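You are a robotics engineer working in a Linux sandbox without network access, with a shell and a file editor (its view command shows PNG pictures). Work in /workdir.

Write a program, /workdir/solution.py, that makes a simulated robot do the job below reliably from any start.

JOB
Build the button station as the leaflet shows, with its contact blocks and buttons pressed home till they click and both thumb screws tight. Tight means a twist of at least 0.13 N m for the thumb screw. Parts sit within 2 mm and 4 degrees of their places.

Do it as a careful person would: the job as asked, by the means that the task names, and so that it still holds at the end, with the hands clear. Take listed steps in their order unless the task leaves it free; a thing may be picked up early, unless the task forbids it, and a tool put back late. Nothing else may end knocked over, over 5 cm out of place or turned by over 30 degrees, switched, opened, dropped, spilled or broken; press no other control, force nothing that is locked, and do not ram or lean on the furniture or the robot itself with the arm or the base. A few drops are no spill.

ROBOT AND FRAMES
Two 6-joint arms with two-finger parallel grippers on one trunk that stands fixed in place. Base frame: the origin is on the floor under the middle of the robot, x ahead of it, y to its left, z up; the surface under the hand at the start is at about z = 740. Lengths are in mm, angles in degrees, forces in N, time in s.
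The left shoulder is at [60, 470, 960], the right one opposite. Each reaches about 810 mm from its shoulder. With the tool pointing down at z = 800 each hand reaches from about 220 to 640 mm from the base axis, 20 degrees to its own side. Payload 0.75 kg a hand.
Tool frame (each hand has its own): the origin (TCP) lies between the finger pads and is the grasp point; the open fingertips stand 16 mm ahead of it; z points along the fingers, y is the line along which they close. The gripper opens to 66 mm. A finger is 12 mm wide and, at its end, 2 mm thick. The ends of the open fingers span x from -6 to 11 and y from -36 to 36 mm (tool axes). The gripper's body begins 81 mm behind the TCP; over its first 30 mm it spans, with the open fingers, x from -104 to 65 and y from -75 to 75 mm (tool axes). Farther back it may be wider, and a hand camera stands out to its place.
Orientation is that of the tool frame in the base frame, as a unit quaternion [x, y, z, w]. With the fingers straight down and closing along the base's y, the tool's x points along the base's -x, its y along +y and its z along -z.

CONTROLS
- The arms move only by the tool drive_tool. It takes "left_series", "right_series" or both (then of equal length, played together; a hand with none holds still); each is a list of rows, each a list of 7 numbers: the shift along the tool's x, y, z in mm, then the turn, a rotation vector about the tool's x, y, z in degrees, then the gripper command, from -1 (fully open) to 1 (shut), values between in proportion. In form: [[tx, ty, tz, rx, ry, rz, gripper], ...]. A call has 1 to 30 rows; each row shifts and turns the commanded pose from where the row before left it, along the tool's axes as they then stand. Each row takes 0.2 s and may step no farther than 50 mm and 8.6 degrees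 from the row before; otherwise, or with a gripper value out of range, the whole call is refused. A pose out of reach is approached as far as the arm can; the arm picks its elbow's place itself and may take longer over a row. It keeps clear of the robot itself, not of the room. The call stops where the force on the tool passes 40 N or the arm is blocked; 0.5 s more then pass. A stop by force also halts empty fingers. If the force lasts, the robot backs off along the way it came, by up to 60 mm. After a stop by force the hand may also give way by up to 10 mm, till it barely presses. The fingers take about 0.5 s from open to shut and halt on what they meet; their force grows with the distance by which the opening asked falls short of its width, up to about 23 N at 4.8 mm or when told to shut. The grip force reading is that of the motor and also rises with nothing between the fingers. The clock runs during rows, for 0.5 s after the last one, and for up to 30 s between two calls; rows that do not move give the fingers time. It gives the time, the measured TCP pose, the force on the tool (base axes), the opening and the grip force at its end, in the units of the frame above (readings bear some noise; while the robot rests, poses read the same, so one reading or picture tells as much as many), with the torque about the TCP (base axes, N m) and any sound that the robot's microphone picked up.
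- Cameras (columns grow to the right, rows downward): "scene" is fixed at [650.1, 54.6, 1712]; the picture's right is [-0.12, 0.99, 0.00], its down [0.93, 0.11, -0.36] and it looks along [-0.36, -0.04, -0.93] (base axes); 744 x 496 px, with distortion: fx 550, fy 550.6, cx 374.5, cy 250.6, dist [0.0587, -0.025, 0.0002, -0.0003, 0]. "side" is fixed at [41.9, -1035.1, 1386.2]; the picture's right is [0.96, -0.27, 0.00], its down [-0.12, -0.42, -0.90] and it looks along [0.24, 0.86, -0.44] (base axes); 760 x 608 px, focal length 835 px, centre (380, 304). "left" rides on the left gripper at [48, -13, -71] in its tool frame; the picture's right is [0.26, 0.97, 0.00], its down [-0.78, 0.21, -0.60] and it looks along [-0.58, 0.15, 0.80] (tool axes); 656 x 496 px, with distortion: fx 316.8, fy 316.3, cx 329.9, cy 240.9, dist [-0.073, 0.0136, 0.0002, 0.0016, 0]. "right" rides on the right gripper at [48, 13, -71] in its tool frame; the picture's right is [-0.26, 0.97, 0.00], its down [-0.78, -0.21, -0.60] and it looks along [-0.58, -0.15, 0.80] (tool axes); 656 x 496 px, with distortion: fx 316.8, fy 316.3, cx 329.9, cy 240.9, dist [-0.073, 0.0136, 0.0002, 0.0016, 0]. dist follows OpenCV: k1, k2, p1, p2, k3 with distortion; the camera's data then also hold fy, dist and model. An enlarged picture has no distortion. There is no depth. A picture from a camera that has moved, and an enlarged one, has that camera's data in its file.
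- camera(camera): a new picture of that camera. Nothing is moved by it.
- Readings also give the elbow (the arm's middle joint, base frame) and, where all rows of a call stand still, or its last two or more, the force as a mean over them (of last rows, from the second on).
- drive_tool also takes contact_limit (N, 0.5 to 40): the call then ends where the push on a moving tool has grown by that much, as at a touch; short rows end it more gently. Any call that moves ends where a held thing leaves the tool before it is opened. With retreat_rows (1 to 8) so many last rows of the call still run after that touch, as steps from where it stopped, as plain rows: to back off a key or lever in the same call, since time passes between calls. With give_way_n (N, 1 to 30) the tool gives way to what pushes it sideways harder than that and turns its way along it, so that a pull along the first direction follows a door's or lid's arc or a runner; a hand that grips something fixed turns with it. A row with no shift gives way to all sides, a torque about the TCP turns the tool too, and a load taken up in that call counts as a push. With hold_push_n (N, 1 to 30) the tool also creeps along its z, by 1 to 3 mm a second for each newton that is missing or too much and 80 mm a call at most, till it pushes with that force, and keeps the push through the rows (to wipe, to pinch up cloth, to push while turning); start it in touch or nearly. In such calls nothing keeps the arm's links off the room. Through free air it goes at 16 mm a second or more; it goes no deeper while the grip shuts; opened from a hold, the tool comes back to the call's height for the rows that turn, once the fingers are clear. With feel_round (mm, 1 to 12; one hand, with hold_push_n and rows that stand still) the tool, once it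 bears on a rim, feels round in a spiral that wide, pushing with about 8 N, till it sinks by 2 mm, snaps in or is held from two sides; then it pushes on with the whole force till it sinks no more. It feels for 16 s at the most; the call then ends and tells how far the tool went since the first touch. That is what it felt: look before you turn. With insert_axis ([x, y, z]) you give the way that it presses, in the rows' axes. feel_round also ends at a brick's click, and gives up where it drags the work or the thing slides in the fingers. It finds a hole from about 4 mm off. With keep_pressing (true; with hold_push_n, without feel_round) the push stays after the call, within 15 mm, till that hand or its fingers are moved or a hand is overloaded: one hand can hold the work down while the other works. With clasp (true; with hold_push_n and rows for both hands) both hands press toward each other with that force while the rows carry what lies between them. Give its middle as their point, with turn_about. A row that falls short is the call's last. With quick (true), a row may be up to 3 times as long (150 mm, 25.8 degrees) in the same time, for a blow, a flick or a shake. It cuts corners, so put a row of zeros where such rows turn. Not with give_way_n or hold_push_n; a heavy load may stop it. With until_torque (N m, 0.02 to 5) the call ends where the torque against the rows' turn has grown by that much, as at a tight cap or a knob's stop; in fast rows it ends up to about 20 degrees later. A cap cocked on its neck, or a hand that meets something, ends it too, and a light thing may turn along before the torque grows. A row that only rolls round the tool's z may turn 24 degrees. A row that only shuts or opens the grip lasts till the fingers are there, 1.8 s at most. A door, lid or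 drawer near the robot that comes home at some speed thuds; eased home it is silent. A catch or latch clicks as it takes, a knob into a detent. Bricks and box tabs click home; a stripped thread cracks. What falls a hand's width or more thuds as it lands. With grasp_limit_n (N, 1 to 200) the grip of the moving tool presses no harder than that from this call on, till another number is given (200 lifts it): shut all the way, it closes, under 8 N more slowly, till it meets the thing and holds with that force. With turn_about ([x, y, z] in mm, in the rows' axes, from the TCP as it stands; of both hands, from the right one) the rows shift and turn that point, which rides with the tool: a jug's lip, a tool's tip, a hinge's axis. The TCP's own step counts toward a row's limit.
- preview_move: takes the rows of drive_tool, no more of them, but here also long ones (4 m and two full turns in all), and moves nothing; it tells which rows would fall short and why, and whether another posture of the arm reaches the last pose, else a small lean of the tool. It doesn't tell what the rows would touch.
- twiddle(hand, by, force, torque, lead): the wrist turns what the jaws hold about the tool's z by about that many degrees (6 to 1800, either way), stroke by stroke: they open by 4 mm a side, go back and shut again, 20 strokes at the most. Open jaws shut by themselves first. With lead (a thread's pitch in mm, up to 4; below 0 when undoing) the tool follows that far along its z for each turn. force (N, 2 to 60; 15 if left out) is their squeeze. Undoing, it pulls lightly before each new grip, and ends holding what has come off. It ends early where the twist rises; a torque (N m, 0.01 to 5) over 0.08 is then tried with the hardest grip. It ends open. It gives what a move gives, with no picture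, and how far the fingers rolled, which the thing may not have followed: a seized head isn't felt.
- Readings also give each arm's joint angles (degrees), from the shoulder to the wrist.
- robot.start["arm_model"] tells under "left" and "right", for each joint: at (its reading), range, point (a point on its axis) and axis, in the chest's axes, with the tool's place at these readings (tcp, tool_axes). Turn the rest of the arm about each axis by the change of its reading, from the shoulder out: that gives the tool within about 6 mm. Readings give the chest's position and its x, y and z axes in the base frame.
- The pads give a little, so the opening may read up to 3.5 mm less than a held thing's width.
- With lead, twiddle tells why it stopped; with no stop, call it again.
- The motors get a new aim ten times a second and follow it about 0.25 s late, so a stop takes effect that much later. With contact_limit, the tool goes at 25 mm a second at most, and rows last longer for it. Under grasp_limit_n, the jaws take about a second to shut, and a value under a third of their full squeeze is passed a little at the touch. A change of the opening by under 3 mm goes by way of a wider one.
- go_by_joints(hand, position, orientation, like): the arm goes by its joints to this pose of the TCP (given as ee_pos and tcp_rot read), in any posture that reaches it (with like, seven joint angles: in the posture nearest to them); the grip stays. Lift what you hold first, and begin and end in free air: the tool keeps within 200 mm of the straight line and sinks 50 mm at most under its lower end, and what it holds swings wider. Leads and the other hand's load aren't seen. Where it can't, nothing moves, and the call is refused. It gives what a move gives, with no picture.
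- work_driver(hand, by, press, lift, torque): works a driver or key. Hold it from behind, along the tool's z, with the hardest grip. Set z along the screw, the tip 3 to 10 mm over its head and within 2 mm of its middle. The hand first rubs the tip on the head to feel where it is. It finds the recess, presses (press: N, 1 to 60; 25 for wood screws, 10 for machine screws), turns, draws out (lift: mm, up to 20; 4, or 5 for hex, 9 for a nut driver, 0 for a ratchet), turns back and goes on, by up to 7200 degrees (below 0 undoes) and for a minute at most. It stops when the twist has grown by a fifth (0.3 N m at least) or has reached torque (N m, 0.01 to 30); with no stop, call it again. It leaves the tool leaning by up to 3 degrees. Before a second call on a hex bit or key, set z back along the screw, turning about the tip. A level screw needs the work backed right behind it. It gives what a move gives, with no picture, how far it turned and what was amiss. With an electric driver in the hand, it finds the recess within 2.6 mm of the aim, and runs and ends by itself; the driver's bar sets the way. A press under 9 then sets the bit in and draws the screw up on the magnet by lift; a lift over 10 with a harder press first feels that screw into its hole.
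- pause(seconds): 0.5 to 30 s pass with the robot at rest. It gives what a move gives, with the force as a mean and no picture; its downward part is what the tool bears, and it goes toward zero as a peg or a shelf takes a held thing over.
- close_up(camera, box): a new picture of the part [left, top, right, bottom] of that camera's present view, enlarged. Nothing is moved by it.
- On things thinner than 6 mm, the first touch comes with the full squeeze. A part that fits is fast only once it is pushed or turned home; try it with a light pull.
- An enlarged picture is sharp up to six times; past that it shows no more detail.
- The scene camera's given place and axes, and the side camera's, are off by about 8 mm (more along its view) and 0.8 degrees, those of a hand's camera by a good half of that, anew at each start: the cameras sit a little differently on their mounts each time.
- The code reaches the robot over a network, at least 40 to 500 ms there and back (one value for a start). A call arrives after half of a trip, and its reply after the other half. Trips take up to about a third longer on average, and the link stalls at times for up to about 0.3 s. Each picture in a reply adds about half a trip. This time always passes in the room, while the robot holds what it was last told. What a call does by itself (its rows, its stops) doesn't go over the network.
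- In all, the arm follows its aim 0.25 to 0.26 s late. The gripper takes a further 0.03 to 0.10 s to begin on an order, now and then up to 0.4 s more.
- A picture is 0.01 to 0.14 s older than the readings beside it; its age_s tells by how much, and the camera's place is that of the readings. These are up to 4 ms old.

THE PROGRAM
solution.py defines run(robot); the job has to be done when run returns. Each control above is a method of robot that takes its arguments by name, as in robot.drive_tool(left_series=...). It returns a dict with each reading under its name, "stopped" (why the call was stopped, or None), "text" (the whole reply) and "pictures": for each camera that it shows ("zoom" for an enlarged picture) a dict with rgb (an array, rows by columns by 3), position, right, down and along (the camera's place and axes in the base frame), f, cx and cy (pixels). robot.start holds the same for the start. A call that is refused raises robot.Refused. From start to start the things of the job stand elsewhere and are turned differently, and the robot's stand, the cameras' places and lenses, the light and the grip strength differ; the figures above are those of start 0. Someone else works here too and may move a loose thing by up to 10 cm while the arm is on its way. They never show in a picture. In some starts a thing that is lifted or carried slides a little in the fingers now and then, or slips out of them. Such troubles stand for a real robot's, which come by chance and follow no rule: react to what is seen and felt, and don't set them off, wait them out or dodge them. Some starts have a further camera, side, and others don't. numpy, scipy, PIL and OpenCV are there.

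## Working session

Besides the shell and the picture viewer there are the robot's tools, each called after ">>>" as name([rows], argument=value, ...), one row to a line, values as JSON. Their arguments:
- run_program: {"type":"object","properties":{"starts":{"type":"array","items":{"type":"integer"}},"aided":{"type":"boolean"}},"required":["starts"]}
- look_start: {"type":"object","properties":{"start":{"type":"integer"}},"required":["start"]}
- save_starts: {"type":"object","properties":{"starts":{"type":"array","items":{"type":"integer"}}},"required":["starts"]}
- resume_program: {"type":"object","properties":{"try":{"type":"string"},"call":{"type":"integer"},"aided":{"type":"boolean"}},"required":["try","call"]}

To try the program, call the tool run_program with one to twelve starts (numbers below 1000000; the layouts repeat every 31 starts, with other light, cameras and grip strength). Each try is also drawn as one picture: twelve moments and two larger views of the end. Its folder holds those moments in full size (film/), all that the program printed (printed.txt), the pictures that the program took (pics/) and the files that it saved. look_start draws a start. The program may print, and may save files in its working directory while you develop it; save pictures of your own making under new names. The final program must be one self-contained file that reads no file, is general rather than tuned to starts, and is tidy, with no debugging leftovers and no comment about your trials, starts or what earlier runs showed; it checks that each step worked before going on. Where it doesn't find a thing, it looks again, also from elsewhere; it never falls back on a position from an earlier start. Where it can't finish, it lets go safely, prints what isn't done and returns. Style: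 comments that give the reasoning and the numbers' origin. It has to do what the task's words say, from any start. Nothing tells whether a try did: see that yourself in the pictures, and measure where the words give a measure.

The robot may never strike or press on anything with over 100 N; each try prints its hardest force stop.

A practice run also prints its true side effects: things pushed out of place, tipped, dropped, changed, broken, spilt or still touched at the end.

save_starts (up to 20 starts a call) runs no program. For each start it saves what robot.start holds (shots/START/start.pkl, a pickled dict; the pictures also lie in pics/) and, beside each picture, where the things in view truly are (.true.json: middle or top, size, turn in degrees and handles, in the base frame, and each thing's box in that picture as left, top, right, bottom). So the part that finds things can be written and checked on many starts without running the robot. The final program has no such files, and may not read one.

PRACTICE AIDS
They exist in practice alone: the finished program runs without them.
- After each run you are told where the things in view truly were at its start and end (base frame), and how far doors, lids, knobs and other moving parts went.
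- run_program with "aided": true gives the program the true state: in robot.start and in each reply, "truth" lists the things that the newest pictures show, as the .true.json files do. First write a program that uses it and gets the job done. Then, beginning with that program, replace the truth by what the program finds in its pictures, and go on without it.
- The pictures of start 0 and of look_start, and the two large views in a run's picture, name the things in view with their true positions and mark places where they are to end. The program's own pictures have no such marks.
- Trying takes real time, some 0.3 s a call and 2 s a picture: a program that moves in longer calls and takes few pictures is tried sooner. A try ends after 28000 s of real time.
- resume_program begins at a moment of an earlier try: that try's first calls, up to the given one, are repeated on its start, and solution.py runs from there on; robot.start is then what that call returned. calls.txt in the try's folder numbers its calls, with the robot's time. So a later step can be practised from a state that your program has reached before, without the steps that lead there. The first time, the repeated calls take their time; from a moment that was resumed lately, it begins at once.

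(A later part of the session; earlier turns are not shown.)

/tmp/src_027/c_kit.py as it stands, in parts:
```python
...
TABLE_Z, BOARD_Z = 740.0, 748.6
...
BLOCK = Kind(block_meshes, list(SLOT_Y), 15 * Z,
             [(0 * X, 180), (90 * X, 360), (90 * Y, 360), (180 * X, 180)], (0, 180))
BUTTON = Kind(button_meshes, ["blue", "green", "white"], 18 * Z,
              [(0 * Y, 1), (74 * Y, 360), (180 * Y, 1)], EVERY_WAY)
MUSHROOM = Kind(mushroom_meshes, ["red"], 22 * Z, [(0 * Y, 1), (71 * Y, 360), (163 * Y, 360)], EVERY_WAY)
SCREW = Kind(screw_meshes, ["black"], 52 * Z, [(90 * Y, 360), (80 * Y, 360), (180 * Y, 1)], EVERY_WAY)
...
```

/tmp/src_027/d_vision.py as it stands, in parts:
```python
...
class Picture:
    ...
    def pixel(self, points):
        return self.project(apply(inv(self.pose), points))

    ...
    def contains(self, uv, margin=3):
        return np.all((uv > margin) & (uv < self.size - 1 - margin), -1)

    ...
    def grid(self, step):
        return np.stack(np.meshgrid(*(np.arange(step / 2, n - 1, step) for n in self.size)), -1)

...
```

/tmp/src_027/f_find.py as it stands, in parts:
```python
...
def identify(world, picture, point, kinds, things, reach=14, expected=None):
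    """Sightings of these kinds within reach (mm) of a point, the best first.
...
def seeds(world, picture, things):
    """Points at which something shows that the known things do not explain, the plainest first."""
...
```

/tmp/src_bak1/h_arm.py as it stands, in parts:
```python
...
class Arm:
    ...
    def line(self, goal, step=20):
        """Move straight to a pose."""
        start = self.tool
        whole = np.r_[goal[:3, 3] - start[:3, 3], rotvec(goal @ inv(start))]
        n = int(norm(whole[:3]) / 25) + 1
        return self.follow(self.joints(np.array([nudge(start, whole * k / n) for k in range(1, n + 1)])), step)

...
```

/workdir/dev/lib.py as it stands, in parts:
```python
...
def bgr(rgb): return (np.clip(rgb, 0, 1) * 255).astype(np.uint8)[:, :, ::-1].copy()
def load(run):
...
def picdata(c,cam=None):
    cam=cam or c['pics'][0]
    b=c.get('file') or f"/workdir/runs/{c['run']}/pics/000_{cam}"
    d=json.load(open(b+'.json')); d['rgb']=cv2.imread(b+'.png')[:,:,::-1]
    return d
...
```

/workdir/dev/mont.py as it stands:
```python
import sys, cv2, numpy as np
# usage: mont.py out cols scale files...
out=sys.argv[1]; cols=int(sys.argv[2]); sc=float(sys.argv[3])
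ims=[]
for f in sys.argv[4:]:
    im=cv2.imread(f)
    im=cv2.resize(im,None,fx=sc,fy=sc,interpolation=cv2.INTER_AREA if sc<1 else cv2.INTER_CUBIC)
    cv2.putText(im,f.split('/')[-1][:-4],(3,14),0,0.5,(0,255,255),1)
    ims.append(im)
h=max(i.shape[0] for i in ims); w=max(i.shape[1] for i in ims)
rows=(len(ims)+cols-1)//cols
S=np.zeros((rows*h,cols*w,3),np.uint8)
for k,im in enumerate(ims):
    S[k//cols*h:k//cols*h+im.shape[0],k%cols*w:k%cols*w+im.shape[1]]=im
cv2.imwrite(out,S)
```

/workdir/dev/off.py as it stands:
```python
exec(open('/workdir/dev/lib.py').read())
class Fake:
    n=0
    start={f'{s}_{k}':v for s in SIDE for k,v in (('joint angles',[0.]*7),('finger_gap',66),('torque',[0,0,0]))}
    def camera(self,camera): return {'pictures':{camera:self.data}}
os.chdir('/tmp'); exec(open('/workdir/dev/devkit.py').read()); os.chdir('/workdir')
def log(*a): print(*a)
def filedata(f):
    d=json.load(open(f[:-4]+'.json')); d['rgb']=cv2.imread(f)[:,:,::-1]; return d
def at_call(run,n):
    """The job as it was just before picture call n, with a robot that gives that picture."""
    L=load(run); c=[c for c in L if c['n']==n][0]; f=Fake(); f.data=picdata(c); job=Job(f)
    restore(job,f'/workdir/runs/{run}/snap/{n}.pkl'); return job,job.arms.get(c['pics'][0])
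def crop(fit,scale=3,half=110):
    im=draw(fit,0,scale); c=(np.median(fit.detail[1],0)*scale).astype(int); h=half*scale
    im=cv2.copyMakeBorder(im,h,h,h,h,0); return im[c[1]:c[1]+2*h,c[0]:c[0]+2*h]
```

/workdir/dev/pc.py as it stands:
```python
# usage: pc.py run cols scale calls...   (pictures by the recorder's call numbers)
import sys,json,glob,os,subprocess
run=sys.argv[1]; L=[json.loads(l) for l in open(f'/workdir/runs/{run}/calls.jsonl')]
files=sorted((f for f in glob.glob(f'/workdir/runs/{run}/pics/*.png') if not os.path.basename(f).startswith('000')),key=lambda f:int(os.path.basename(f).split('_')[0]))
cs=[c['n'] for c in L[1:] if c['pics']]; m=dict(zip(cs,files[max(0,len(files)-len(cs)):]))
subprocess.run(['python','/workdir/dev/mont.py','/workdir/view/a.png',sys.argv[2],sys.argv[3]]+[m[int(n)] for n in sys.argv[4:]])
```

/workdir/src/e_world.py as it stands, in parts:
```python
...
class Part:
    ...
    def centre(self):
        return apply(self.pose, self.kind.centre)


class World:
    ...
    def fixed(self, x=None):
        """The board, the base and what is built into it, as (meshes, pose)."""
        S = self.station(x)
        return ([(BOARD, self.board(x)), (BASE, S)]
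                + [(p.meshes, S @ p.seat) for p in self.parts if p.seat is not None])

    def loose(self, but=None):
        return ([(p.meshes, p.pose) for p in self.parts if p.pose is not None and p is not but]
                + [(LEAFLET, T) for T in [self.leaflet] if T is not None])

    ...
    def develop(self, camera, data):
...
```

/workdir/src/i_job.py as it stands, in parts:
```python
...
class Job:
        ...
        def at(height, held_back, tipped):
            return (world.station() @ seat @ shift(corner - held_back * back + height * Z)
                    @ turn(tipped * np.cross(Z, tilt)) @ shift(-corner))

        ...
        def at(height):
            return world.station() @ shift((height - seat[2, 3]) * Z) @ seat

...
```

View /workdir/view/a.png

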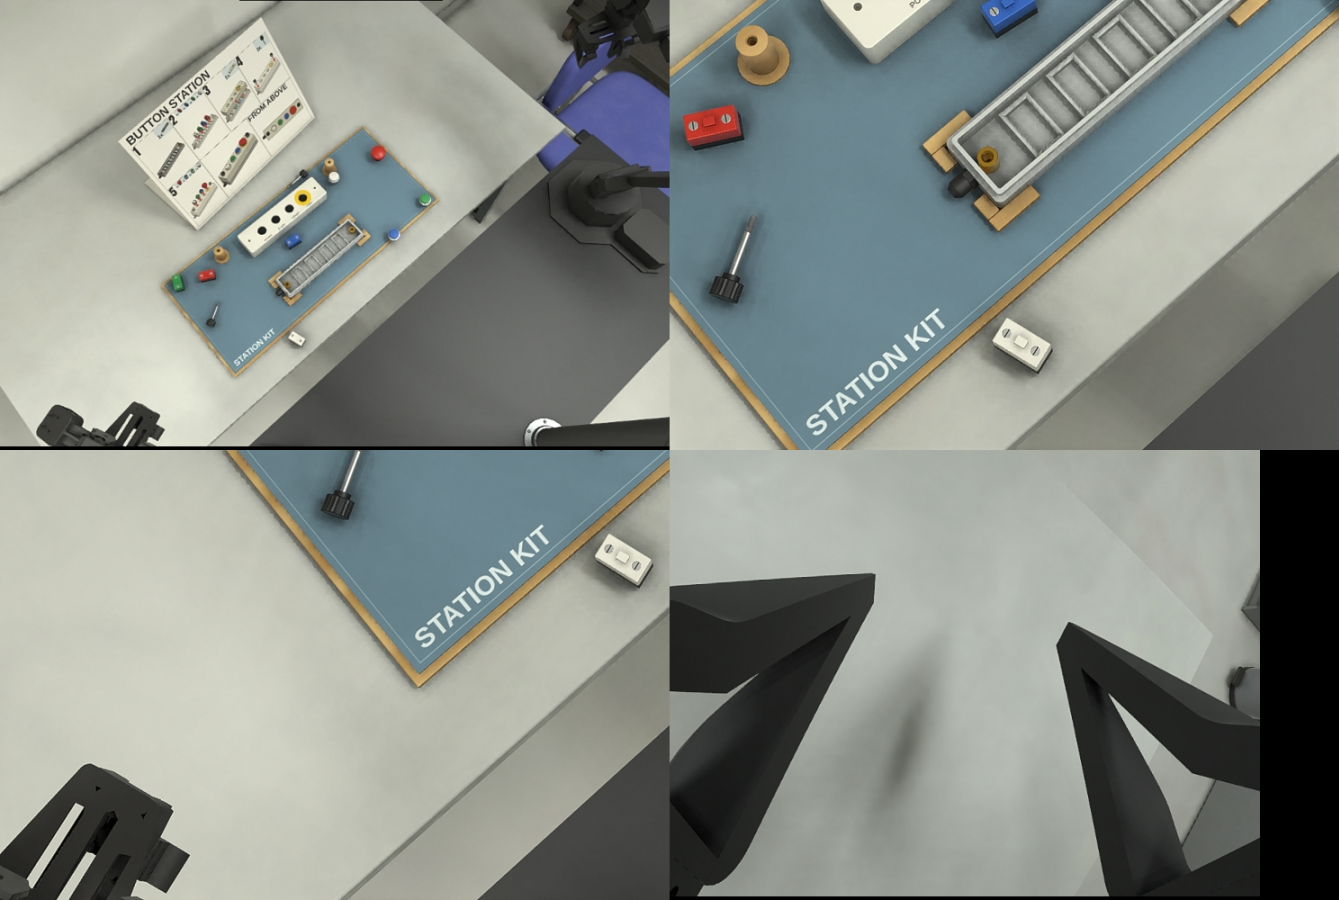

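```bash
cd /workdir; export OMP_NUM_THREADS=1; grep -n TROUBLE runs/027_start145/log.txt | cut -c1-200 | awk 'NR<6 || NR>22'; python - <<'E'
exec(open('/workdir/dev/off.py').read())
L=load('027_start145')
k=0
for c in L:
    r=c['r']
    if r.get('stopped'):
        k+=1
        if k<4: print(c['n'],c.get('name'),r['stopped'],r['left_ee_pos'],r['left_force'],r['right_ee_pos'],r['right_force'],np.round(r['left_joint angles']))
job,_=at_call('027_start145',22); w=job.world
things=w.fixed()+w.loose()
for n in (23,25):
    p=w.develop('scene',picdata(L[n],'scene') if 0 else picdata(L[n]))
    s=seeds(w,p,things); print(n,s.round())
    for pt in s:
        if pt[0]<360:
            f=identify(w,p,pt,[BLOCK,SCREW,BUTTON,MUSHROOM],things)
            print(pt.round(),[(x.colour,round(x.score),round(x.support,2),round(x.area/40),x.centre.round().tolist()) for x in f[:3]])
E
```

```text
72:[94] TROUBLE the white contact block is not where it was
82:[112] TROUBLE the white contact block is not where it was
92:[130] TROUBLE the white contact block is not where it was
102:[148] TROUBLE the white contact block is not where it was
112:[166] TROUBLE the white contact block is not where it was
237:[394] TROUBLE the right arm was stopped on its way: stopped in row 4 (right hand): the force on the tool passed its limit at 56 N (the readings are from after the stop); the commanded pose is now 
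239:[398] TROUBLE the right arm was stopped on its way: stopped in row 4 (right hand): the force on the tool passed its limit at 40 N (the readings are from after the stop); the commanded pose is now 
241:[402] TROUBLE the right arm was stopped on its way: stopped in row 4 (right hand): the force on the tool passed its limit at 40 N (the readings are from after the stop); the commanded pose is now 
243:[406] TROUBLE the right arm was stopped on its way: stopped in row 4 (right hand): the force on the tool passed its limit at 46 N (the readings are from after the stop); the commanded pose is now 
245:[410] TROUBLE the right arm was stopped on its way: stopped in row 5 (right hand): the force on the tool passed its limit at 47 N (the readings are from after the stop); the commanded pose is now 
247:[414] TROUBLE the right arm was stopped on its way: stopped in row 4 (right hand): the force on the tool passed its limit at 40 N (the readings are from after the stop); the commanded pose is now 
249:[418] TROUBLE the right arm was stopped on its way: stopped in row 4 (right hand): the force on the tool passed its limit at 56 N (the readings are from after the stop); the commanded pose is now 
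251:[422] TROUBLE the right arm was stopped on its way: stopped in row 4 (right hand): the force on the tool passed its limit at 58 N (the readings are from after the stop); the commanded pose is now 
253:[426] TROUBLE the right arm was stopped on its way: stopped in row 4 (right hand): the force on the tool passed its limit at 54 N (the readings are from after the stop); the commanded pose is now 
255:[430] TROUBLE the right arm was stopped on its way: stopped in row 3 (right hand): the force on the tool passed its limit at 40 N (the readings are from after the stop); the commanded pose is now 
257:[434] TROUBLE the right arm was stopped on its way: stopped in row 4 (right hand): the force on the tool passed its limit at 40 N (the readings are from after the stop); the commanded pose is now 
366 None stopped in row 30 (right hand): the force on the tool passed its limit at 45 N (the readings are from after the stop); the commanded pose is now the measured one [259.0, 561.3, 1084.3] [-0.1, 0.2, 0.4] [297.6, -652.8, 840.2] [-1.4, 2.3, 3.8] [-24. -27.   0. 112.  -1.  94.  -7.]
370 None stopped in row 7 (right hand): the force on the tool passed its limit at 53 N (the readings are from after the stop); the commanded pose is now the measured one [259.0, 561.5, 1084.0] [-0.9, 0.3, -0.6] [296.4, -672.8, 859.1] [0.9, 0.2, -1.1] [-24. -27.   0. 112.  -1.  94.  -7.]
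374 None stopped in row 5 (right hand): the force on the tool passed its limit at 58 N (the readings are from after the stop); the commanded pose is now the measured one [259.0, 561.6, 1084.0] [-0.4, -0.3, -0.6] [293.4, -685.3, 863.6] [2.3, -2.7, -0.3] [-24. -28.   0. 112.  -1.  94.  -7.]
23 [[470.  88. 761.]
 [533. 296. 761.]
 [440. 355. 761.]
 [282. 242. 761.]
 [522. 193. 761.]]
[282. 242. 761.] [('white', 137, 0.65, 33, [284.0, 233.0, 755.0]), ('white', 119, 0.65, 33, [284.0, 233.0, 754.0]), ('white', 6, 0.23, 11, [288.0, 233.0, 758.0])]
25 [[320. 599. 761.]
 [326. 573. 761.]
 [441. 356. 761.]
 [405. 583. 761.]
 [353. 636. 761.]
 [379. 642. 761.]
 [387. 620. 761.]
 [359. 559. 761.]
 [284. 244. 761.]
 [371. 597. 761.]
 [404. 651. 761.]]
[320. 599. 761.] [('white', 154, 0.3, 148, [339.0, 603.0, 755.0]), ('white', 148, 0.31, 147, [339.0, 603.0, 755.0]), ('green', 138, 0.03, 172, [342.0, 602.0, 756.0])]
[326. 573. 761.] [('white', 215, 0.59, 157, [337.0, 577.0, 757.0]), ('white', 163, 0.18, 177, [339.0, 580.0, 756.0]), ('white', 152, 0.09, 182, [343.0, 580.0, 755.0])]
[353. 636. 761.] [('black', 25, 0.06, 34, [354.0, 654.0, 751.0]), ('black', 22, 0.02, 32, [353.0, 652.0, 750.0]), ('black', 18, 0.06, 34, [354.0, 654.0, 751.0])]
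[359. 559. 761.] [('white', 187, 0.47, 153, [355.0, 573.0, 755.0]), ('white', 173, 0.2, 184, [358.0, 574.0, 755.0]), ('white', 152, 0.07, 186, [362.0, 576.0, 756.0])]
[284. 244. 761.] [('white', 143, 0.73, 22, [288.0, 233.0, 761.0]), ('white', 136, 0.65, 31, [284.0, 233.0, 755.0]), ('white', 118, 0.65, 31, [284.0, 233.0, 754.0])]
```

```bash
cd /workdir; export OMP_NUM_THREADS=1; grep -n 'BOARD_HALF\|TABLE_EDGE' src/c_kit.py; cat src/b_mesh.py | sed -n 1,104p; python - <<'E'
import glob,json,numpy as np
np.set_printoptions(precision=0,suppress=True,linewidth=170)
seen={}
for f in glob.glob('/workdir/shots/*/pics/*scene*.true.json'):
    s=int(f.split('/')[3])%31
    d=json.load(open(f)); d=d if isinstance(d,list) else d.get('things') or d
    seen[s]=d
print(len(seen), {t['name'] for d in seen.values() for t in d})
rel=[];ab=[]
for s,d in sorted(seen.items()):
    b=[t for t in d if t['name']=='station kit board'][0]['centre']
    P=np.array([t['centre'] for t in d if any(k in t['name'] for k in('block','button','screw','cover')) and 'leaflet' not in t['name']])
    rel.append(P[:,:2]-b[:2]); ab.append(P)
rel=np.vstack(rel); ab=np.vstack(ab); print(rel.min(0),rel.max(0),ab.min(0),ab.max(0))
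print(np.sort(rel[:,1])[:8],np.sort(rel[:,1])[-8:],np.sort(rel[:,0])[:8],np.sort(rel[:,0])[-8:])
E
```

```text
9:BOARD_HALF = np.array([140.0, 320.0])
10:TABLE_EDGE = -210.0
20:BOARD = [slab([(*BOARD_HALF, 0, TABLE_Z, "wood"), (*BOARD_HALF, 0, 748.1, "wood"),


# ----------------------------------------------------------------------------------------------
# Shapes: meshes of four-sided faces, which serve to predict what a camera sees
# ----------------------------------------------------------------------------------------------

# How each material looks on an upward face, with the table's grey scaled to 0.75.
PAINT = {
    "table": (0.75, 0.75, 0.75), "mat": (0.41, 0.51, 0.59), "wood": (0.72, 0.60, 0.44),
    "rim": (0.72, 0.74, 0.76), "inside": (0.53, 0.54, 0.55), "brass": (0.60, 0.46, 0.18),
    "cover": (0.92, 0.91, 0.90), "yellow": (0.90, 0.76, 0.18), "hole": (0.25, 0.27, 0.29),
    "black": (0.17, 0.17, 0.18), "steel": (0.70, 0.70, 0.73), "finger": (0.15, 0.15, 0.16),
    "white": (0.90, 0.89, 0.89), "green": (0.24, 0.62, 0.31), "blue": (0.22, 0.36, 0.72),
    "red": (0.78, 0.20, 0.18), "paper": (0.90, 0.89, 0.88),
}
MATERIALS = list(PAINT)
COLOURS = np.array(list(PAINT.values()))


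class Mesh:
    """A surface through rings of equally many points; paints[k] covers ring k to ring k + 1."""

    def __init__(self, rings, paints):
        rings = np.asarray(rings, float)
        count, n = rings.shape[:2]
        self.points = rings.reshape(-1, 3)
        band, i = np.divmod(np.arange((count - 1) * n), n)
        j = (i + 1) % n
        self.faces = np.stack([band * n + i, band * n + j, band * n + n + j, band * n + n + i], 1)
        c = self.points[self.faces]
        self.normals = unit(np.cross(c[:, 2] - c[:, 0], c[:, 3] - c[:, 1]))
        self.paint = np.array([MATERIALS.index(p) for p in paints])[band]
        face = np.arange(len(band))
        # An edge is (point, point, face, face); on an open border both faces are the same.
        edges = np.vstack([
            np.stack([*self.faces.T[[0, 1]], face, np.where(band > 0, face - n, face)], 1),
            np.stack([*self.faces.T[[3, 2]], face, face], 1)[-n:],
            np.stack([*self.faces.T[[1, 2]], face, band * n + j], 1)])
        self.edges = edges[norm(self.points[edges[:, 0]] - self.points[edges[:, 1]], axis=1) > 1e-6]
        a, b = self.edges[:, 2], self.edges[:, 3]
        self.sharp = ((a == b) | (self.paint[a] != self.paint[b])
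                      | ((self.normals[a] * self.normals[b]).sum(1) < 0.6))
        self.centre = (self.points.min(0) + self.points.max(0)) / 2
        self.radius = norm(self.points - self.centre, axis=1).max()


def lathe(profile, at=(0, 0, 0), n=24, axes=np.eye(3)):
    """A turned shape. The profile's (radius, z, paint) run outward below and inward on top."""
    a = np.arange(n) * 2 * np.pi / n
    # The corners lie a little outside the circle, so that the sides straddle it.
    circle = np.stack([np.cos(a), np.sin(a), 0 * a], 1) * 2 / (1 + np.cos(np.pi / n))
    return Mesh([(circle * r + z * Z) @ axes.T + at for r, z, _ in profile],
                [p[2] for p in profile[:-1]])


def slab(profile, at=(0, 0, 0), n=1):
    """The same for rectangles: (half x, half y, corner radius, z, paint), n points a corner."""
    a = np.radians(np.add.outer([0, 90, 180, 270], np.linspace(0, 90, n))).ravel()
    signs = np.repeat([[1, 1], [-1, 1], [-1, -1], [1, -1]], n, axis=0)
    arc = np.stack([np.cos(a), np.sin(a)], 1)
    return Mesh([np.c_[signs * [hx - r, hy - r] + r * arc, np.full(4 * n, z)] + at
                 for hx, hy, r, z, _ in profile], [p[4] for p in profile[:-1]])


def box(hx, hy, z0, z1, paint, at=(0, 0, 0)):
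    return slab([(0, 0, 0, z0, paint), (hx, hy, 0, z0, paint), (hx, hy, 0, z1, paint),
                 (0, 0, 0, z1, paint)], at)


def cast(items, rays):
    """What each ray from the camera meets first: depth, item number, paint and normal.

    items are (meshes, pose in the camera's frame); rays have z = 1.
    """
    depth = np.full(len(rays), np.inf)
    owner, paint = np.full(len(rays), -1), np.zeros(len(rays), int)
    normal = np.zeros((len(rays), 3))
    ways = unit(rays)
    for k, (meshes, T) in enumerate(items):
        for m in meshes:
            c = apply(T, m.centre)
            gap = c @ c - m.radius ** 2
            near = np.arange(len(rays)) if gap < 0 else np.flatnonzero(ways @ c > np.sqrt(gap))
            if not len(near):
                continue
            corners, normals = apply(T, m.points)[m.faces], m.normals @ T[:3, :3].T
            offsets = (corners[:, 0] * normals).sum(1)
            front = np.flatnonzero(offsets < -1e-6)
            if not len(front):
                continue
            corners, own = corners[front].astype(np.float32), rays[near].astype(np.float32)
            # A ray meets a face if it lies inside the four planes through the eye and its sides.
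            walls = np.cross(corners, np.roll(corners, -1, 1) - corners)
            inside = own @ walls[:, 0].T <= 0
            for side in (1, 2, 3):
                inside &= own @ walls[:, side].T <= 0
            i, f = np.nonzero(inside)
            i, f = near[i], front[f]
            d = offsets[f] / np.minimum((rays[i] * normals[f]).sum(1), -1e-9)
            order = np.argsort(-d)
            order = order[d[order] < depth[i[order]]]
            i, f = i[order], f[order]
            depth[i], owner[i], paint[i], normal[i] = d[order], k, m.paint[f], normals[f]
    return depth, owner, paint, normal
31 {'red button', 'green contact block', 'station kit board', 'blue contact block', 'white button', 'green button', 'button station leaflet', 'station base', 'station cover', 'blue button', 'white contact block', 'thumb screw', 'red contact block'}
[-208. -439.] [202. 402.] [ 247. -527.  747.] [667. 453. 778.]
[-439. -433. -420. -401. -398. -398. -398. -397.] [375. 376. 378. 383. 393. 394. 402. 402.] [-208. -204. -202. -199. -199. -197. -192. -192.] [168. 174. 196. 197. 198. 200. 201. 202.]
```

```bash
cd /workdir; export OMP_NUM_THREADS=1; python - <<'E'
exec(open('/workdir/dev/off.py').read())
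ims=[]
for run in ['027_start145','027_start146','027_start150','027_start140','027_start126','027_start138']:
    L=load(run); n=[c['n'] for c in L if c['pics']==['scene']][1]
    job,_=at_call(run,n); w=job.world; p=w.develop('scene',picdata(L[n]))
    x,y=np.meshgrid(np.arange(1100,-100,-4.),np.arange(1100,-1100,-4.),indexing='ij')
    pts=np.stack([x+w.x[0]-450,y+w.x[1],0*x+TABLE_Z],-1)
    im=bgr(p.at(p.pixel(pts),p.raw)*p.contains(p.pixel(pts))[...,None])
    for v in (-600,-500,500,600): cv2.line(im,((1100-v)//4,0),((1100-v)//4,300),(0,0,255),1)
    cv2.putText(im,str(w.x[:2].round()),(5,15),0,.5,(0,255,255)); ims.append(im)
grid(ims,2)
E
```

```text
(no output)
```

View /workdir/view/a.png

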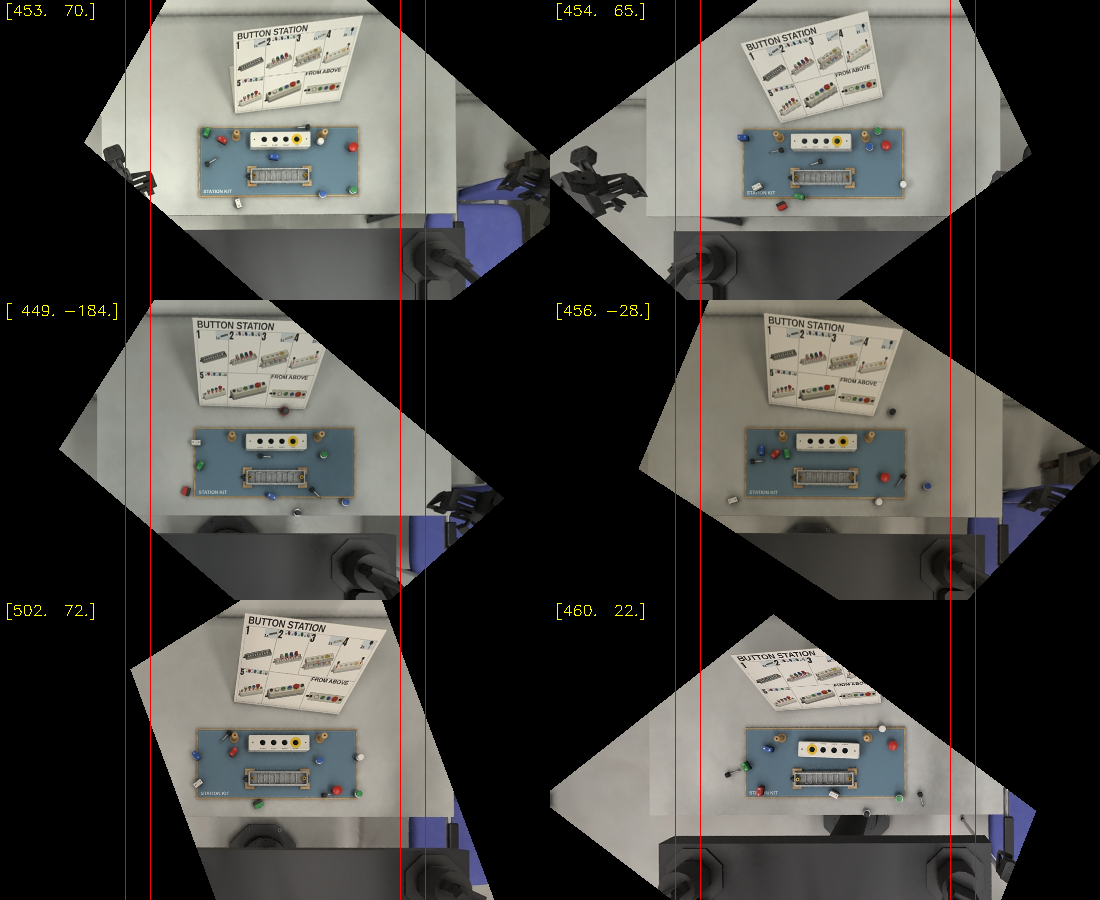

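```bash
cd /workdir; export OMP_NUM_THREADS=1; sed -n 1,134p src/c_kit.py
```

```text
# ----------------------------------------------------------------------------------------------
# The kit and the hand. Sizes were measured on enlarged pictures.
# ----------------------------------------------------------------------------------------------

# The board's frame has the base frame's axes and lies on the floor under the middle of the board.
TABLE_Z, BOARD_Z = 740.0, 748.6
BOARD_HALF = np.array([140.0, 320.0])
TABLE_EDGE = -210.0
POSTS = [np.array([100.0, y, BOARD_Z]) for y in (-170.0, 170.0)]
STATION = np.array([-60.0, 0.0, BOARD_Z])

# The station's frame lies in the middle of the base's underside, with y toward the cable gland.
# The leaflet's order from the gland on is white, green, blue, and red in the yellow ring.
SLOT_Y = {"red": -63.0, "blue": -21.0, "green": 21.0, "white": 63.0}
SCREW_Y = (-101.0, 101.0)
FLOOR, POCKET_TOP, LEDGE, RIM, COVER_TOP = 3.0, 9.7, 16.0, 22.0, 52.0

BOARD = [slab([(*BOARD_HALF, 0, TABLE_Z, "wood"), (*BOARD_HALF, 0, 748.1, "wood"),
               (134.2, 314.2, 0, 748.1, "mat"), (134.2, 314.2, 0, BOARD_Z, "mat"),
               (0, 0, 0, BOARD_Z, "mat")])]
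BOARD += [lathe([(16, 0, "wood"), (16, 3, "wood"), (9, 3, "wood"), (9, 46, "wood"),
                 (3.5, 46, "hole"), (0, 46, "hole")], post) for post in POSTS]
BOARD += [box(hx, hy, 0, 6.9, "wood", STATION + [sx * x, sy * y, 0])
          for hx, hy, x, y in ((4.9, 18.3, 34.8, 108.5), (7.8, 4.9, 22.1, 121.9))
          for sx in (1, -1) for sy in (1, -1)]

BASE = [slab([(29, 116, 5, 0, "rim"), (29, 116, 5, LEDGE, "rim"), (25.5, 112.5, 3, LEDGE, "rim"),
              (25.5, 112.5, 3, RIM, "rim"), (22.4, 109.4, 2, RIM, "inside"),
              (22.4, 109.4, 2, FLOOR, "inside"), (0, 0, 0, FLOOR, "inside")], n=4),
        lathe([(7.5, 0, "black"), (7.5, 13, "black"), (4, 18, "black"), (0, 18, "black")],
              [0, 116, 9], 12, rot(-90 * X))]
BASE += [slab([(20.4, 12.4, 0, FLOOR, "inside"), (20.4, 12.4, 0, POCKET_TOP, "inside"),
               (17.1, 9.1, 0, POCKET_TOP, "inside"), (17.1, 9.1, 0, FLOOR, "inside")], y * Y)
         for y in SLOT_Y.values()]
BASE += [lathe([(6.9, FLOOR, "brass"), (6.9, 21.6, "brass"), (0, 21.6, "brass")], y * Y)
         for y in SCREW_Y]

# The leaflet's frame lies in the middle of its foot; it leans back by 30 degrees. The four
# largest red dots printed on it serve to find it.
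LEAFLET = [Mesh([[[153 * s, y, 265 * s] for s in np.linspace(0, 1, 28)] + [[196, y, 0]]
                 for y in (-210, 210)], ["paper"])]
LEAFLET_DOTS = np.array([[34, -165, 60], [51, -9, 90], [43, 129, 75], [103, 29, 181]])


def block_meshes(colour):
    return [slab([(0, 0, 0, 0, "black"), (17, 8.9, 0, 0, "black"), (17, 8.9, 0, 11.7, colour),
                  (17, 8.9, 0, 27.5, colour), (0, 0, 0, 27.5, colour)]),
            box(3.9, 2.9, 27.5, 30.5, colour),
            *(lathe([(3.07, 28.1, "steel"), (0, 28.1, "steel")], x * X, 12) for x in (-11.1, 11.1))]


def button_meshes(colour):
    return [lathe([(0, 0, "black"), (9.8, 0, "black"), (10.8, 1.5, "black"), (10.8, 14, "steel"),
                   (14.4, 14, "steel"), (14.4, 23, "steel"), (11.7, 23, colour),
                   (11.7, 28.2, colour), (9.7, 28.7, colour), (0, 29, colour)])]


def mushroom_meshes(colour):
    return [lathe([(0, 0, "black"), (9.7, 0, "black"), (10.7, 1.5, "black"), (10.7, 14, "black"),
                   (14.3, 14, "black"), (14.3, 22, colour), (17.8, 22, colour), (17.8, 31.9, colour),
                   (12, 35.2, colour), (0, 37, colour)])]


def screw_meshes(colour):
    return [lathe([(0, 0, "steel"), (1.4, 0, "steel"), (2.2, 1, "steel"), (2.2, 42, "steel")], n=8),
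            lathe([(0, 42, colour), (5.8, 42, colour), (5.8, 46, colour), (9.75, 46, colour),
                   (9.75, 57.8, colour), (0, 57.8, colour)], n=16)]


def cover_meshes(colour):
    def disc(radius, y, paint, z=35.7):
        return lathe([(radius, z, paint), (0, z, paint)], y * Y)
    return ([slab([(29, 116, 5, 0.6, colour), (29, 116, 5, 34.1, colour),
                   (27.5, 114.5, 3.5, 35.6, colour), (0, 0, 0, 35.6, colour)], n=4),
             disc(20.45, SLOT_Y["red"], "yellow", 35.65)]
            + [disc(10.9, y, "hole") for y in SLOT_Y.values()] + [disc(2.75, y, "hole") for y in SCREW_Y])


class Kind:
    """A sort of part. Its frame lies in the middle of its underside, as it sits in the station.

    centre: the point by which it is looked for.
    rests: how it can lie, as (rotation vector, the yaw after which it looks the same again).
    spins: the turns about its own z that leave it as it is.
    """

    def __init__(self, make, colours, centre, rests, spins):
        self.meshes = {colour: make(colour) for colour in colours}
        self.shape = self.meshes[colours[0]]
        self.points = np.vstack([m.points for m in self.shape])
        self.centre, self.rests = np.array(centre, float), rests
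        self.radius = norm(self.points - self.centre, axis=1).max()
        self.spins = np.array([turn(Z * a) for a in spins])
        self.round = len(spins) > 2

    def resting(self, R, xy, z):
        """The pose with this rotation that has its centre over xy and its lowest point at z."""
        return pose(R, [*(xy - (R @ self.centre)[:2]), z - (self.points @ R[2]).min()])

    def likest(self, T, other):
        """Of the poses that look the same as T, the one turned least from another."""
        if self.round:
            return pose(align(other[:3, 2], T[:3, 2]) @ other[:3, :3], T[:3, 3])
        return max(T @ self.spins, key=lambda S: S[:3, 0] @ other[:3, 0])


EVERY_WAY = range(0, 360, 15)
BLOCK = Kind(block_meshes, list(SLOT_Y), 15 * Z,
             [(0 * X, 180), (90 * X, 360), (90 * Y, 360), (180 * X, 180)], (0, 180))
BUTTON = Kind(button_meshes, ["blue", "green", "white"], 18 * Z,
              [(0 * Y, 1), (74 * Y, 360), (180 * Y, 1)], EVERY_WAY)
MUSHROOM = Kind(mushroom_meshes, ["red"], 22 * Z, [(0 * Y, 1), (71 * Y, 360), (163 * Y, 360)], EVERY_WAY)
SCREW = Kind(screw_meshes, ["black"], 52 * Z, [(90 * Y, 360), (80 * Y, 360), (180 * Y, 1)], EVERY_WAY)
COVER = Kind(cover_meshes, ["cover"], [0, SLOT_Y["red"], 35], [(0 * X, 360)], (0,))


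def finger_meshes(sign):
    """A finger's wedge, and the part behind it. Its tip touches the plane y = 0."""
    def loft(*sections):
        rings = [np.array([(x1, y0, z), (x1, y1, z), (x0, y1, z), (x0, y0, z)])[::sign] * [1, sign, 1]
                 for z, x0, x1, y0, y1 in sections]
        return [Mesh(rings + [np.tile(rings[-1].mean(0), (4, 1))], ["finger"] * len(rings))]
    return (loft((-35, -20, 18.3, 5.1, 24.5), (16, -1.8, 8.2, 0, 1.8)),
            loft((-80, -34, 30, 6, 33), (-54, -34, 34, 6, 33), (-40, -22.5, 20.5, 5.2, 27.5),
                 (-33.5, -20.2, 18.7, 4.6, 24.5)))


FINGERS = {sign: finger_meshes(sign) for sign in (1, -1)}
# Where each hand's camera is said to sit, in its tool frame.
MOUNT = {side: pose(Rotation.from_matrix([[-0.2567 * s, -0.7753, -0.5771], [0.9665, -0.206 * s, -0.1531 * s],
                                          [0, -0.597, 0.8022]]).as_matrix(), [47.9, 12.75 * s, -71.4])
         for side, s in SIDE.items()}
```

```bash
cd /workdir; export OMP_NUM_THREADS=1; awk -F'[][]' '$2>=105 && $2<=130' runs/027_start138/log.txt | grep -v 'learn.*True' | cut -c1-200; awk -F'[][]' '$2>=200 && $2<=215' runs/027_start138/log.txt | grep -v 'learn.*True' | cut -c1-200; cat dev/tr.py; python dev/tr.py 027_start138 'station cover' 120 215;  python dev/tr.py 027_start138 'station base' 120 215; python dev/pc.py 027_start138 2 1 134 136 146 148
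```

```text
[105] MOVE cover   left stage 13.2 w 58 tilt 30 30 at [514.   8. 779.] ([484.0, 84.0], 0) cpu 85
[107] found cover [('cover', 2533, 0.88, 0), ('cover', 2533, 0.88, 1)] [ 0.7 -1.3  1.2]
[107] MOVE cover checked  left stage 13.3 w 58 tilt 30 30 at [515.   7. 780.] ([486.0, 84.0], 0) cpu 87
[111] take off [ 3.9 -1.1 -3.4  0.1  0.  -0.3]
[112] take off [ 0.7  0.1 -0.9 -0.2 -0.4  0.5]
[119] MOVE cover   left final 0.7 w 58 tilt 0 0 at [486.  89. 783.]  cpu 89
[121] found cover [('cover', 3268, 0.83, 0), ('cover', 3131, 0.84, 0)] [-2.   3.1  0.7]
[121] MOVE cover checked  left final 0.6 w 58 tilt 0 0 at [484.  92. 783.]  cpu 90
[125] take off [ 1.1 -0.8 -0.6 -0.7  0.3  0.1]
[128] aim [  0.7   0.3 -13.8] [13.8  0.   1.5  0.  -0.2 -1.1  0. ] sup 0.89
[130] aim [ 0.9 -0.9 -1.8] [ 1.8  0.   0.   0.  -0.2 -0.4  0.3] sup 0.90
[200] aim [ 0.  -1.1 -2.4] [ 1.8  0.   0.   0.   0.2 -0.4 -0.2] sup 0.87
[202] aim [ 0.2  0.2 -2.2] [ 0.8  0.   0.   0.  -0.2 -0.2  0.2] sup 0.87
[203] entered cover  e [-0.  -0.2  1.4 -0.2  0.3 -0.9] z 2.1
[209] measure cover [-0.6 -2.3  1.7  0.3  1.1 -0.1] sup 0.76 z 17.7
[209] MOVE first thumb screw   left final 2.8 w 19.5 tilt 30 50 at [410. 415. 760.]  cpu 121
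[211] learn left  False sup 0.29 n 182 chi 2.6 moved [ 0.  0.  0.  0. -0.  0.] board [458.3  23.8  -0.1   0.3   0.2   0.2] 0.1s
[211] found first thumb screw [('black', 95, 0.8, 80), ('black', 93, 0.78, 80), ('black', 83, 0.82, 79)] [ 2.9 -2.8  0. ]
[211] MOVE first thumb screw checked  left final 2.8 w 19.5 tilt 30 50 at [413. 412. 760.]  cpu 123
[215] take off [-0.8  0.2 -0.5  0.6  0.1 -0.1]
# usage: tr.py run name-part [from to]: the truth of a thing over a run (changes only)
import sys,json
L=[json.loads(l) for l in open(f'/workdir/runs/{sys.argv[1]}/calls.jsonl')]
a,b=(map(int,sys.argv[3:5]) if len(sys.argv)>3 else (0,9999)); last=None
for c in L[a:b+1]:
    v=[(t['centre'],t['yaw'],t.get('tilt')) for t in c['r'].get('truth',[]) if sys.argv[2] in t['name']]
    if v and v!=last: print(c['n'],v); last=v
121 [([477.0, 88.0, 767.0], 90.0, 0)]
128 [([387.0, 24.0, 815.0], -90.0, 4)]
130 [([386.0, 25.0, 802.0], -90.0, 4)]
132 [([388.0, 26.0, 801.0], -90.0, 4)]
134 [([387.0, 25.0, 801.0], -90.0, 4)]
136 [([397.0, 13.0, 789.0], -90.0, 0)]
142 [([385.0, 29.0, 802.0], -90.0, 4)]
144 [([387.0, 26.0, 803.0], -90.0, 5)]
148 [([398.0, 14.0, 793.0], -91.0, 2)]
154 [([385.0, 28.0, 806.0], -90.0, 5)]
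156 [([387.0, 27.0, 806.0], -90.0, 5)]
158 [([387.0, 24.0, 807.0], -91.0, 6)]
160 [([399.0, 14.0, 789.0], -90.0, 1)]
166 [([385.0, 28.0, 806.0], -91.0, 5)]
168 [([387.0, 26.0, 806.0], -90.0, 5)]
170 [([388.0, 25.0, 806.0], -90.0, 6)]
172 [([398.0, 15.0, 791.0], -91.0, 1)]
178 [([480.0, 84.0, 790.0], -90.0, 0)]
184 [([477.0, 83.0, 767.0], -90.0, 0)]
192 [([384.0, 27.0, 816.0], -91.0, 6)]
194 [([387.0, 29.0, 804.0], -90.0, 6)]
196 [([389.0, 27.0, 804.0], -90.0, 6)]
198 [([388.0, 27.0, 804.0], -90.0, 6)]
200 [([387.0, 29.0, 804.0], -90.0, 6)]
202 [([386.0, 28.0, 804.0], -90.0, 6)]
204 [([394.0, 21.0, 783.0], -90.0, 0)]
121 [([393.0, 31.0, 760.0], -90.0, 0)]
148 [([392.0, 31.0, 760.0], -90.0, 0)]
178 [([392.0, 32.0, 760.0], -90.0, 0)]
184 [([392.0, 31.0, 760.0], -90.0, 0)]
204 [([394.0, 30.0, 760.0], -90.0, 0)]
```

View /workdir/view/a.png

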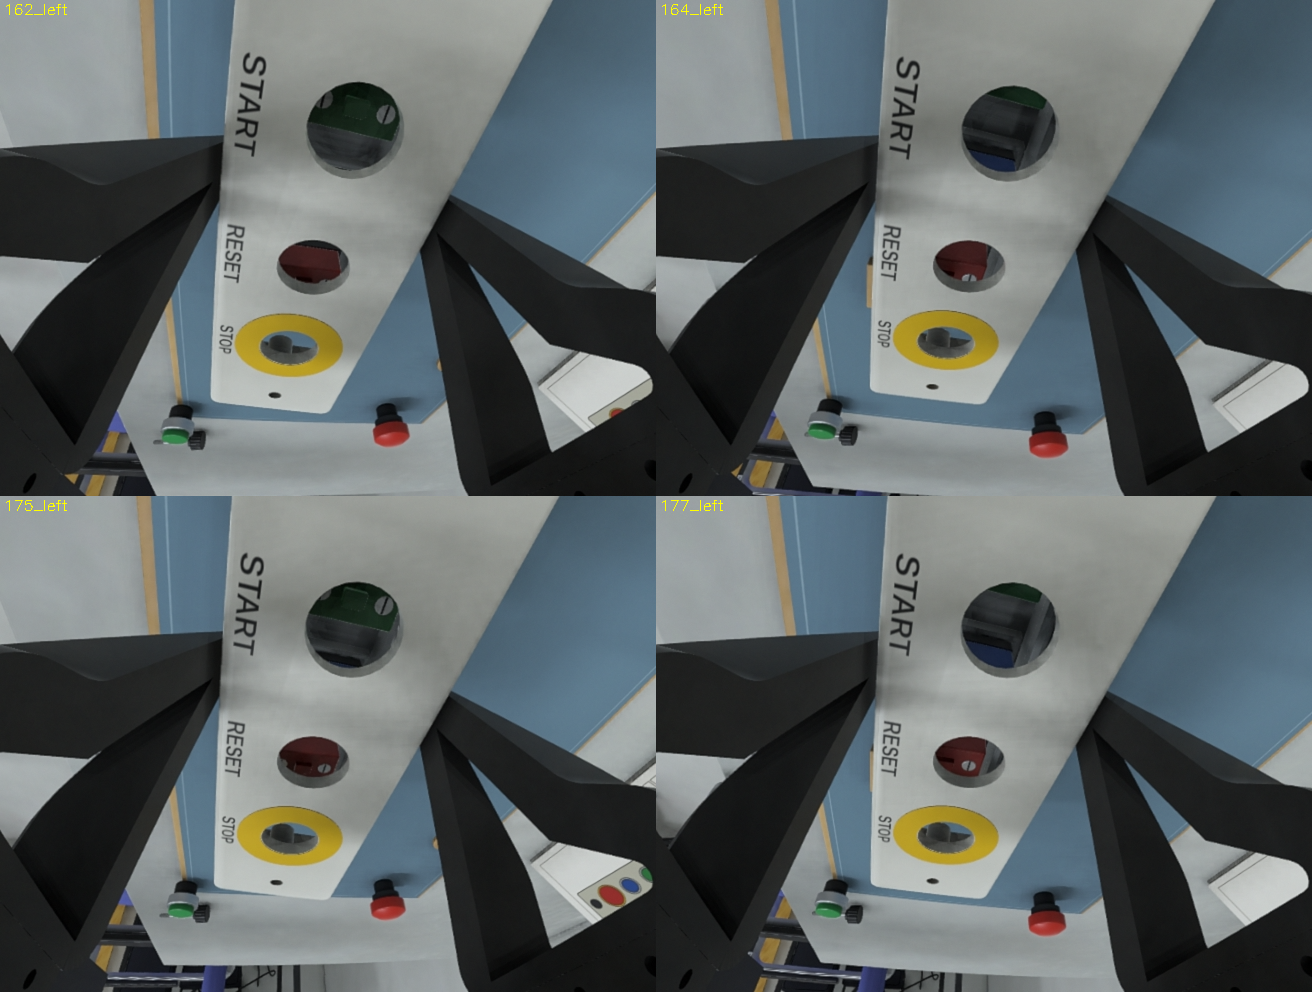

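```bash
cd /workdir; ls dev; cat dev/mk.sh dev/recorder.py dev/full.py; grep -l restore dev/*.py; tail -30 $(ls -t dev/*.py | grep -v 'devkit\|off.py\|lib.py' | xargs grep -l 'restore(' | head -1); sed -n 130,140p runs/027_start138/calls.txt | cut -c1-200
```

```text
ba1.pkl
ba1.py
ba2.py
ba3.pkl
ba3.py
ba4.py
ba5.py
ba6.py
base.py
det1.py
det2.py
det3.py
devkit.py
e1.py
e2.py
e3.py
e4.py
e5.py
ed.py
fg1.py
fg2.py
fg3.py
fg4.py
full.py
ih.py
jt.py
k.py
kin.pkl
kin0.py
kk.py
leaf.py
leaflets.pkl
lf1.py
lf2.py
lf3.py
lib.py
m0.py
mk.sh
mont.py
off.py
pc.py
pd1.py
pl1.py
pl2.py
pl3.py
pv1.py
pv2.py
recorder.py
rep.sh
res.py
sheet.py
stat.py
sv.py
t1.py
tr.py
tr1.py
tr2.py
truth.pkl
views.pkl
x1.py
x2.py
x3.py
x4.py
x5.py
x6.py
x7.py
#!/bin/bash
# usage: mk.sh extra-files...   (concatenates src and the given development files into solution.py)
cd /workdir; cat src/[a-z]_*.py "$@" > solution.py; python -m py_compile solution.py && wc -l solution.py

import json as _json, time as _time
class Recorder:
    """Development only: logs every call."""
    def __init__(self, robot):
        self._r=robot; self.start=robot.start; self.Refused=robot.Refused; self.n=0; self.tag=''
        self._f=open('calls.jsonl','w'); self._log('start',{},robot.start)
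    def _log(self,name,k,r):
        d={a:b for a,b in r.items() if a not in('pictures','arm_model')}
        if 'truth' in d and name!='start' and not r.get('pictures'): d.pop('truth')
        self._f.write(_json.dumps(dict(n=self.n,call=name,tag=self.tag,args=k,r=d,pics=list(r.get('pictures',{}))),default=lambda o:np.asarray(o).tolist())+'\n'); self._f.flush()
    def __getattr__(self,name):
        def call(**k):
            self.n+=1
            if self.n>1300: raise SystemError('development cap')
            try: r=getattr(self._r,name)(**k)
            except self.Refused as e:
                self._log(name,k,{'refused':str(e)}); raise
            self._log(name,k,r); return r
        return call

_run=run
def run(robot):
    _REC[0]=Recorder(robot); _run(_REC[0]); log('END cpu',round(_t.process_time()))
dev/devkit.py
dev/off.py
dev/res.py
dev/x2.py
dev/x4.py
dev/x5.py
dev/x7.py

_run=run
Job.prepare=lambda self: restore(self,'/workdir/runs/%s/world.pkl'%BASE_RUN)
def run(robot):
    _REC[0]=Recorder(robot); _run(_REC[0]); log('END cpu',round(_t.process_time()))
130 284.4 s camera
131 286.4 s drive_tool
132 286.5 s camera
133 288.7 s drive_tool
134 288.8 s camera
135 293.1 s drive_tool
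136 293.2 s camera
137 294.9 s drive_tool
138 295.7 s drive_tool
139 297.7 s drive_tool
140 298.5 s go_by_joints
```

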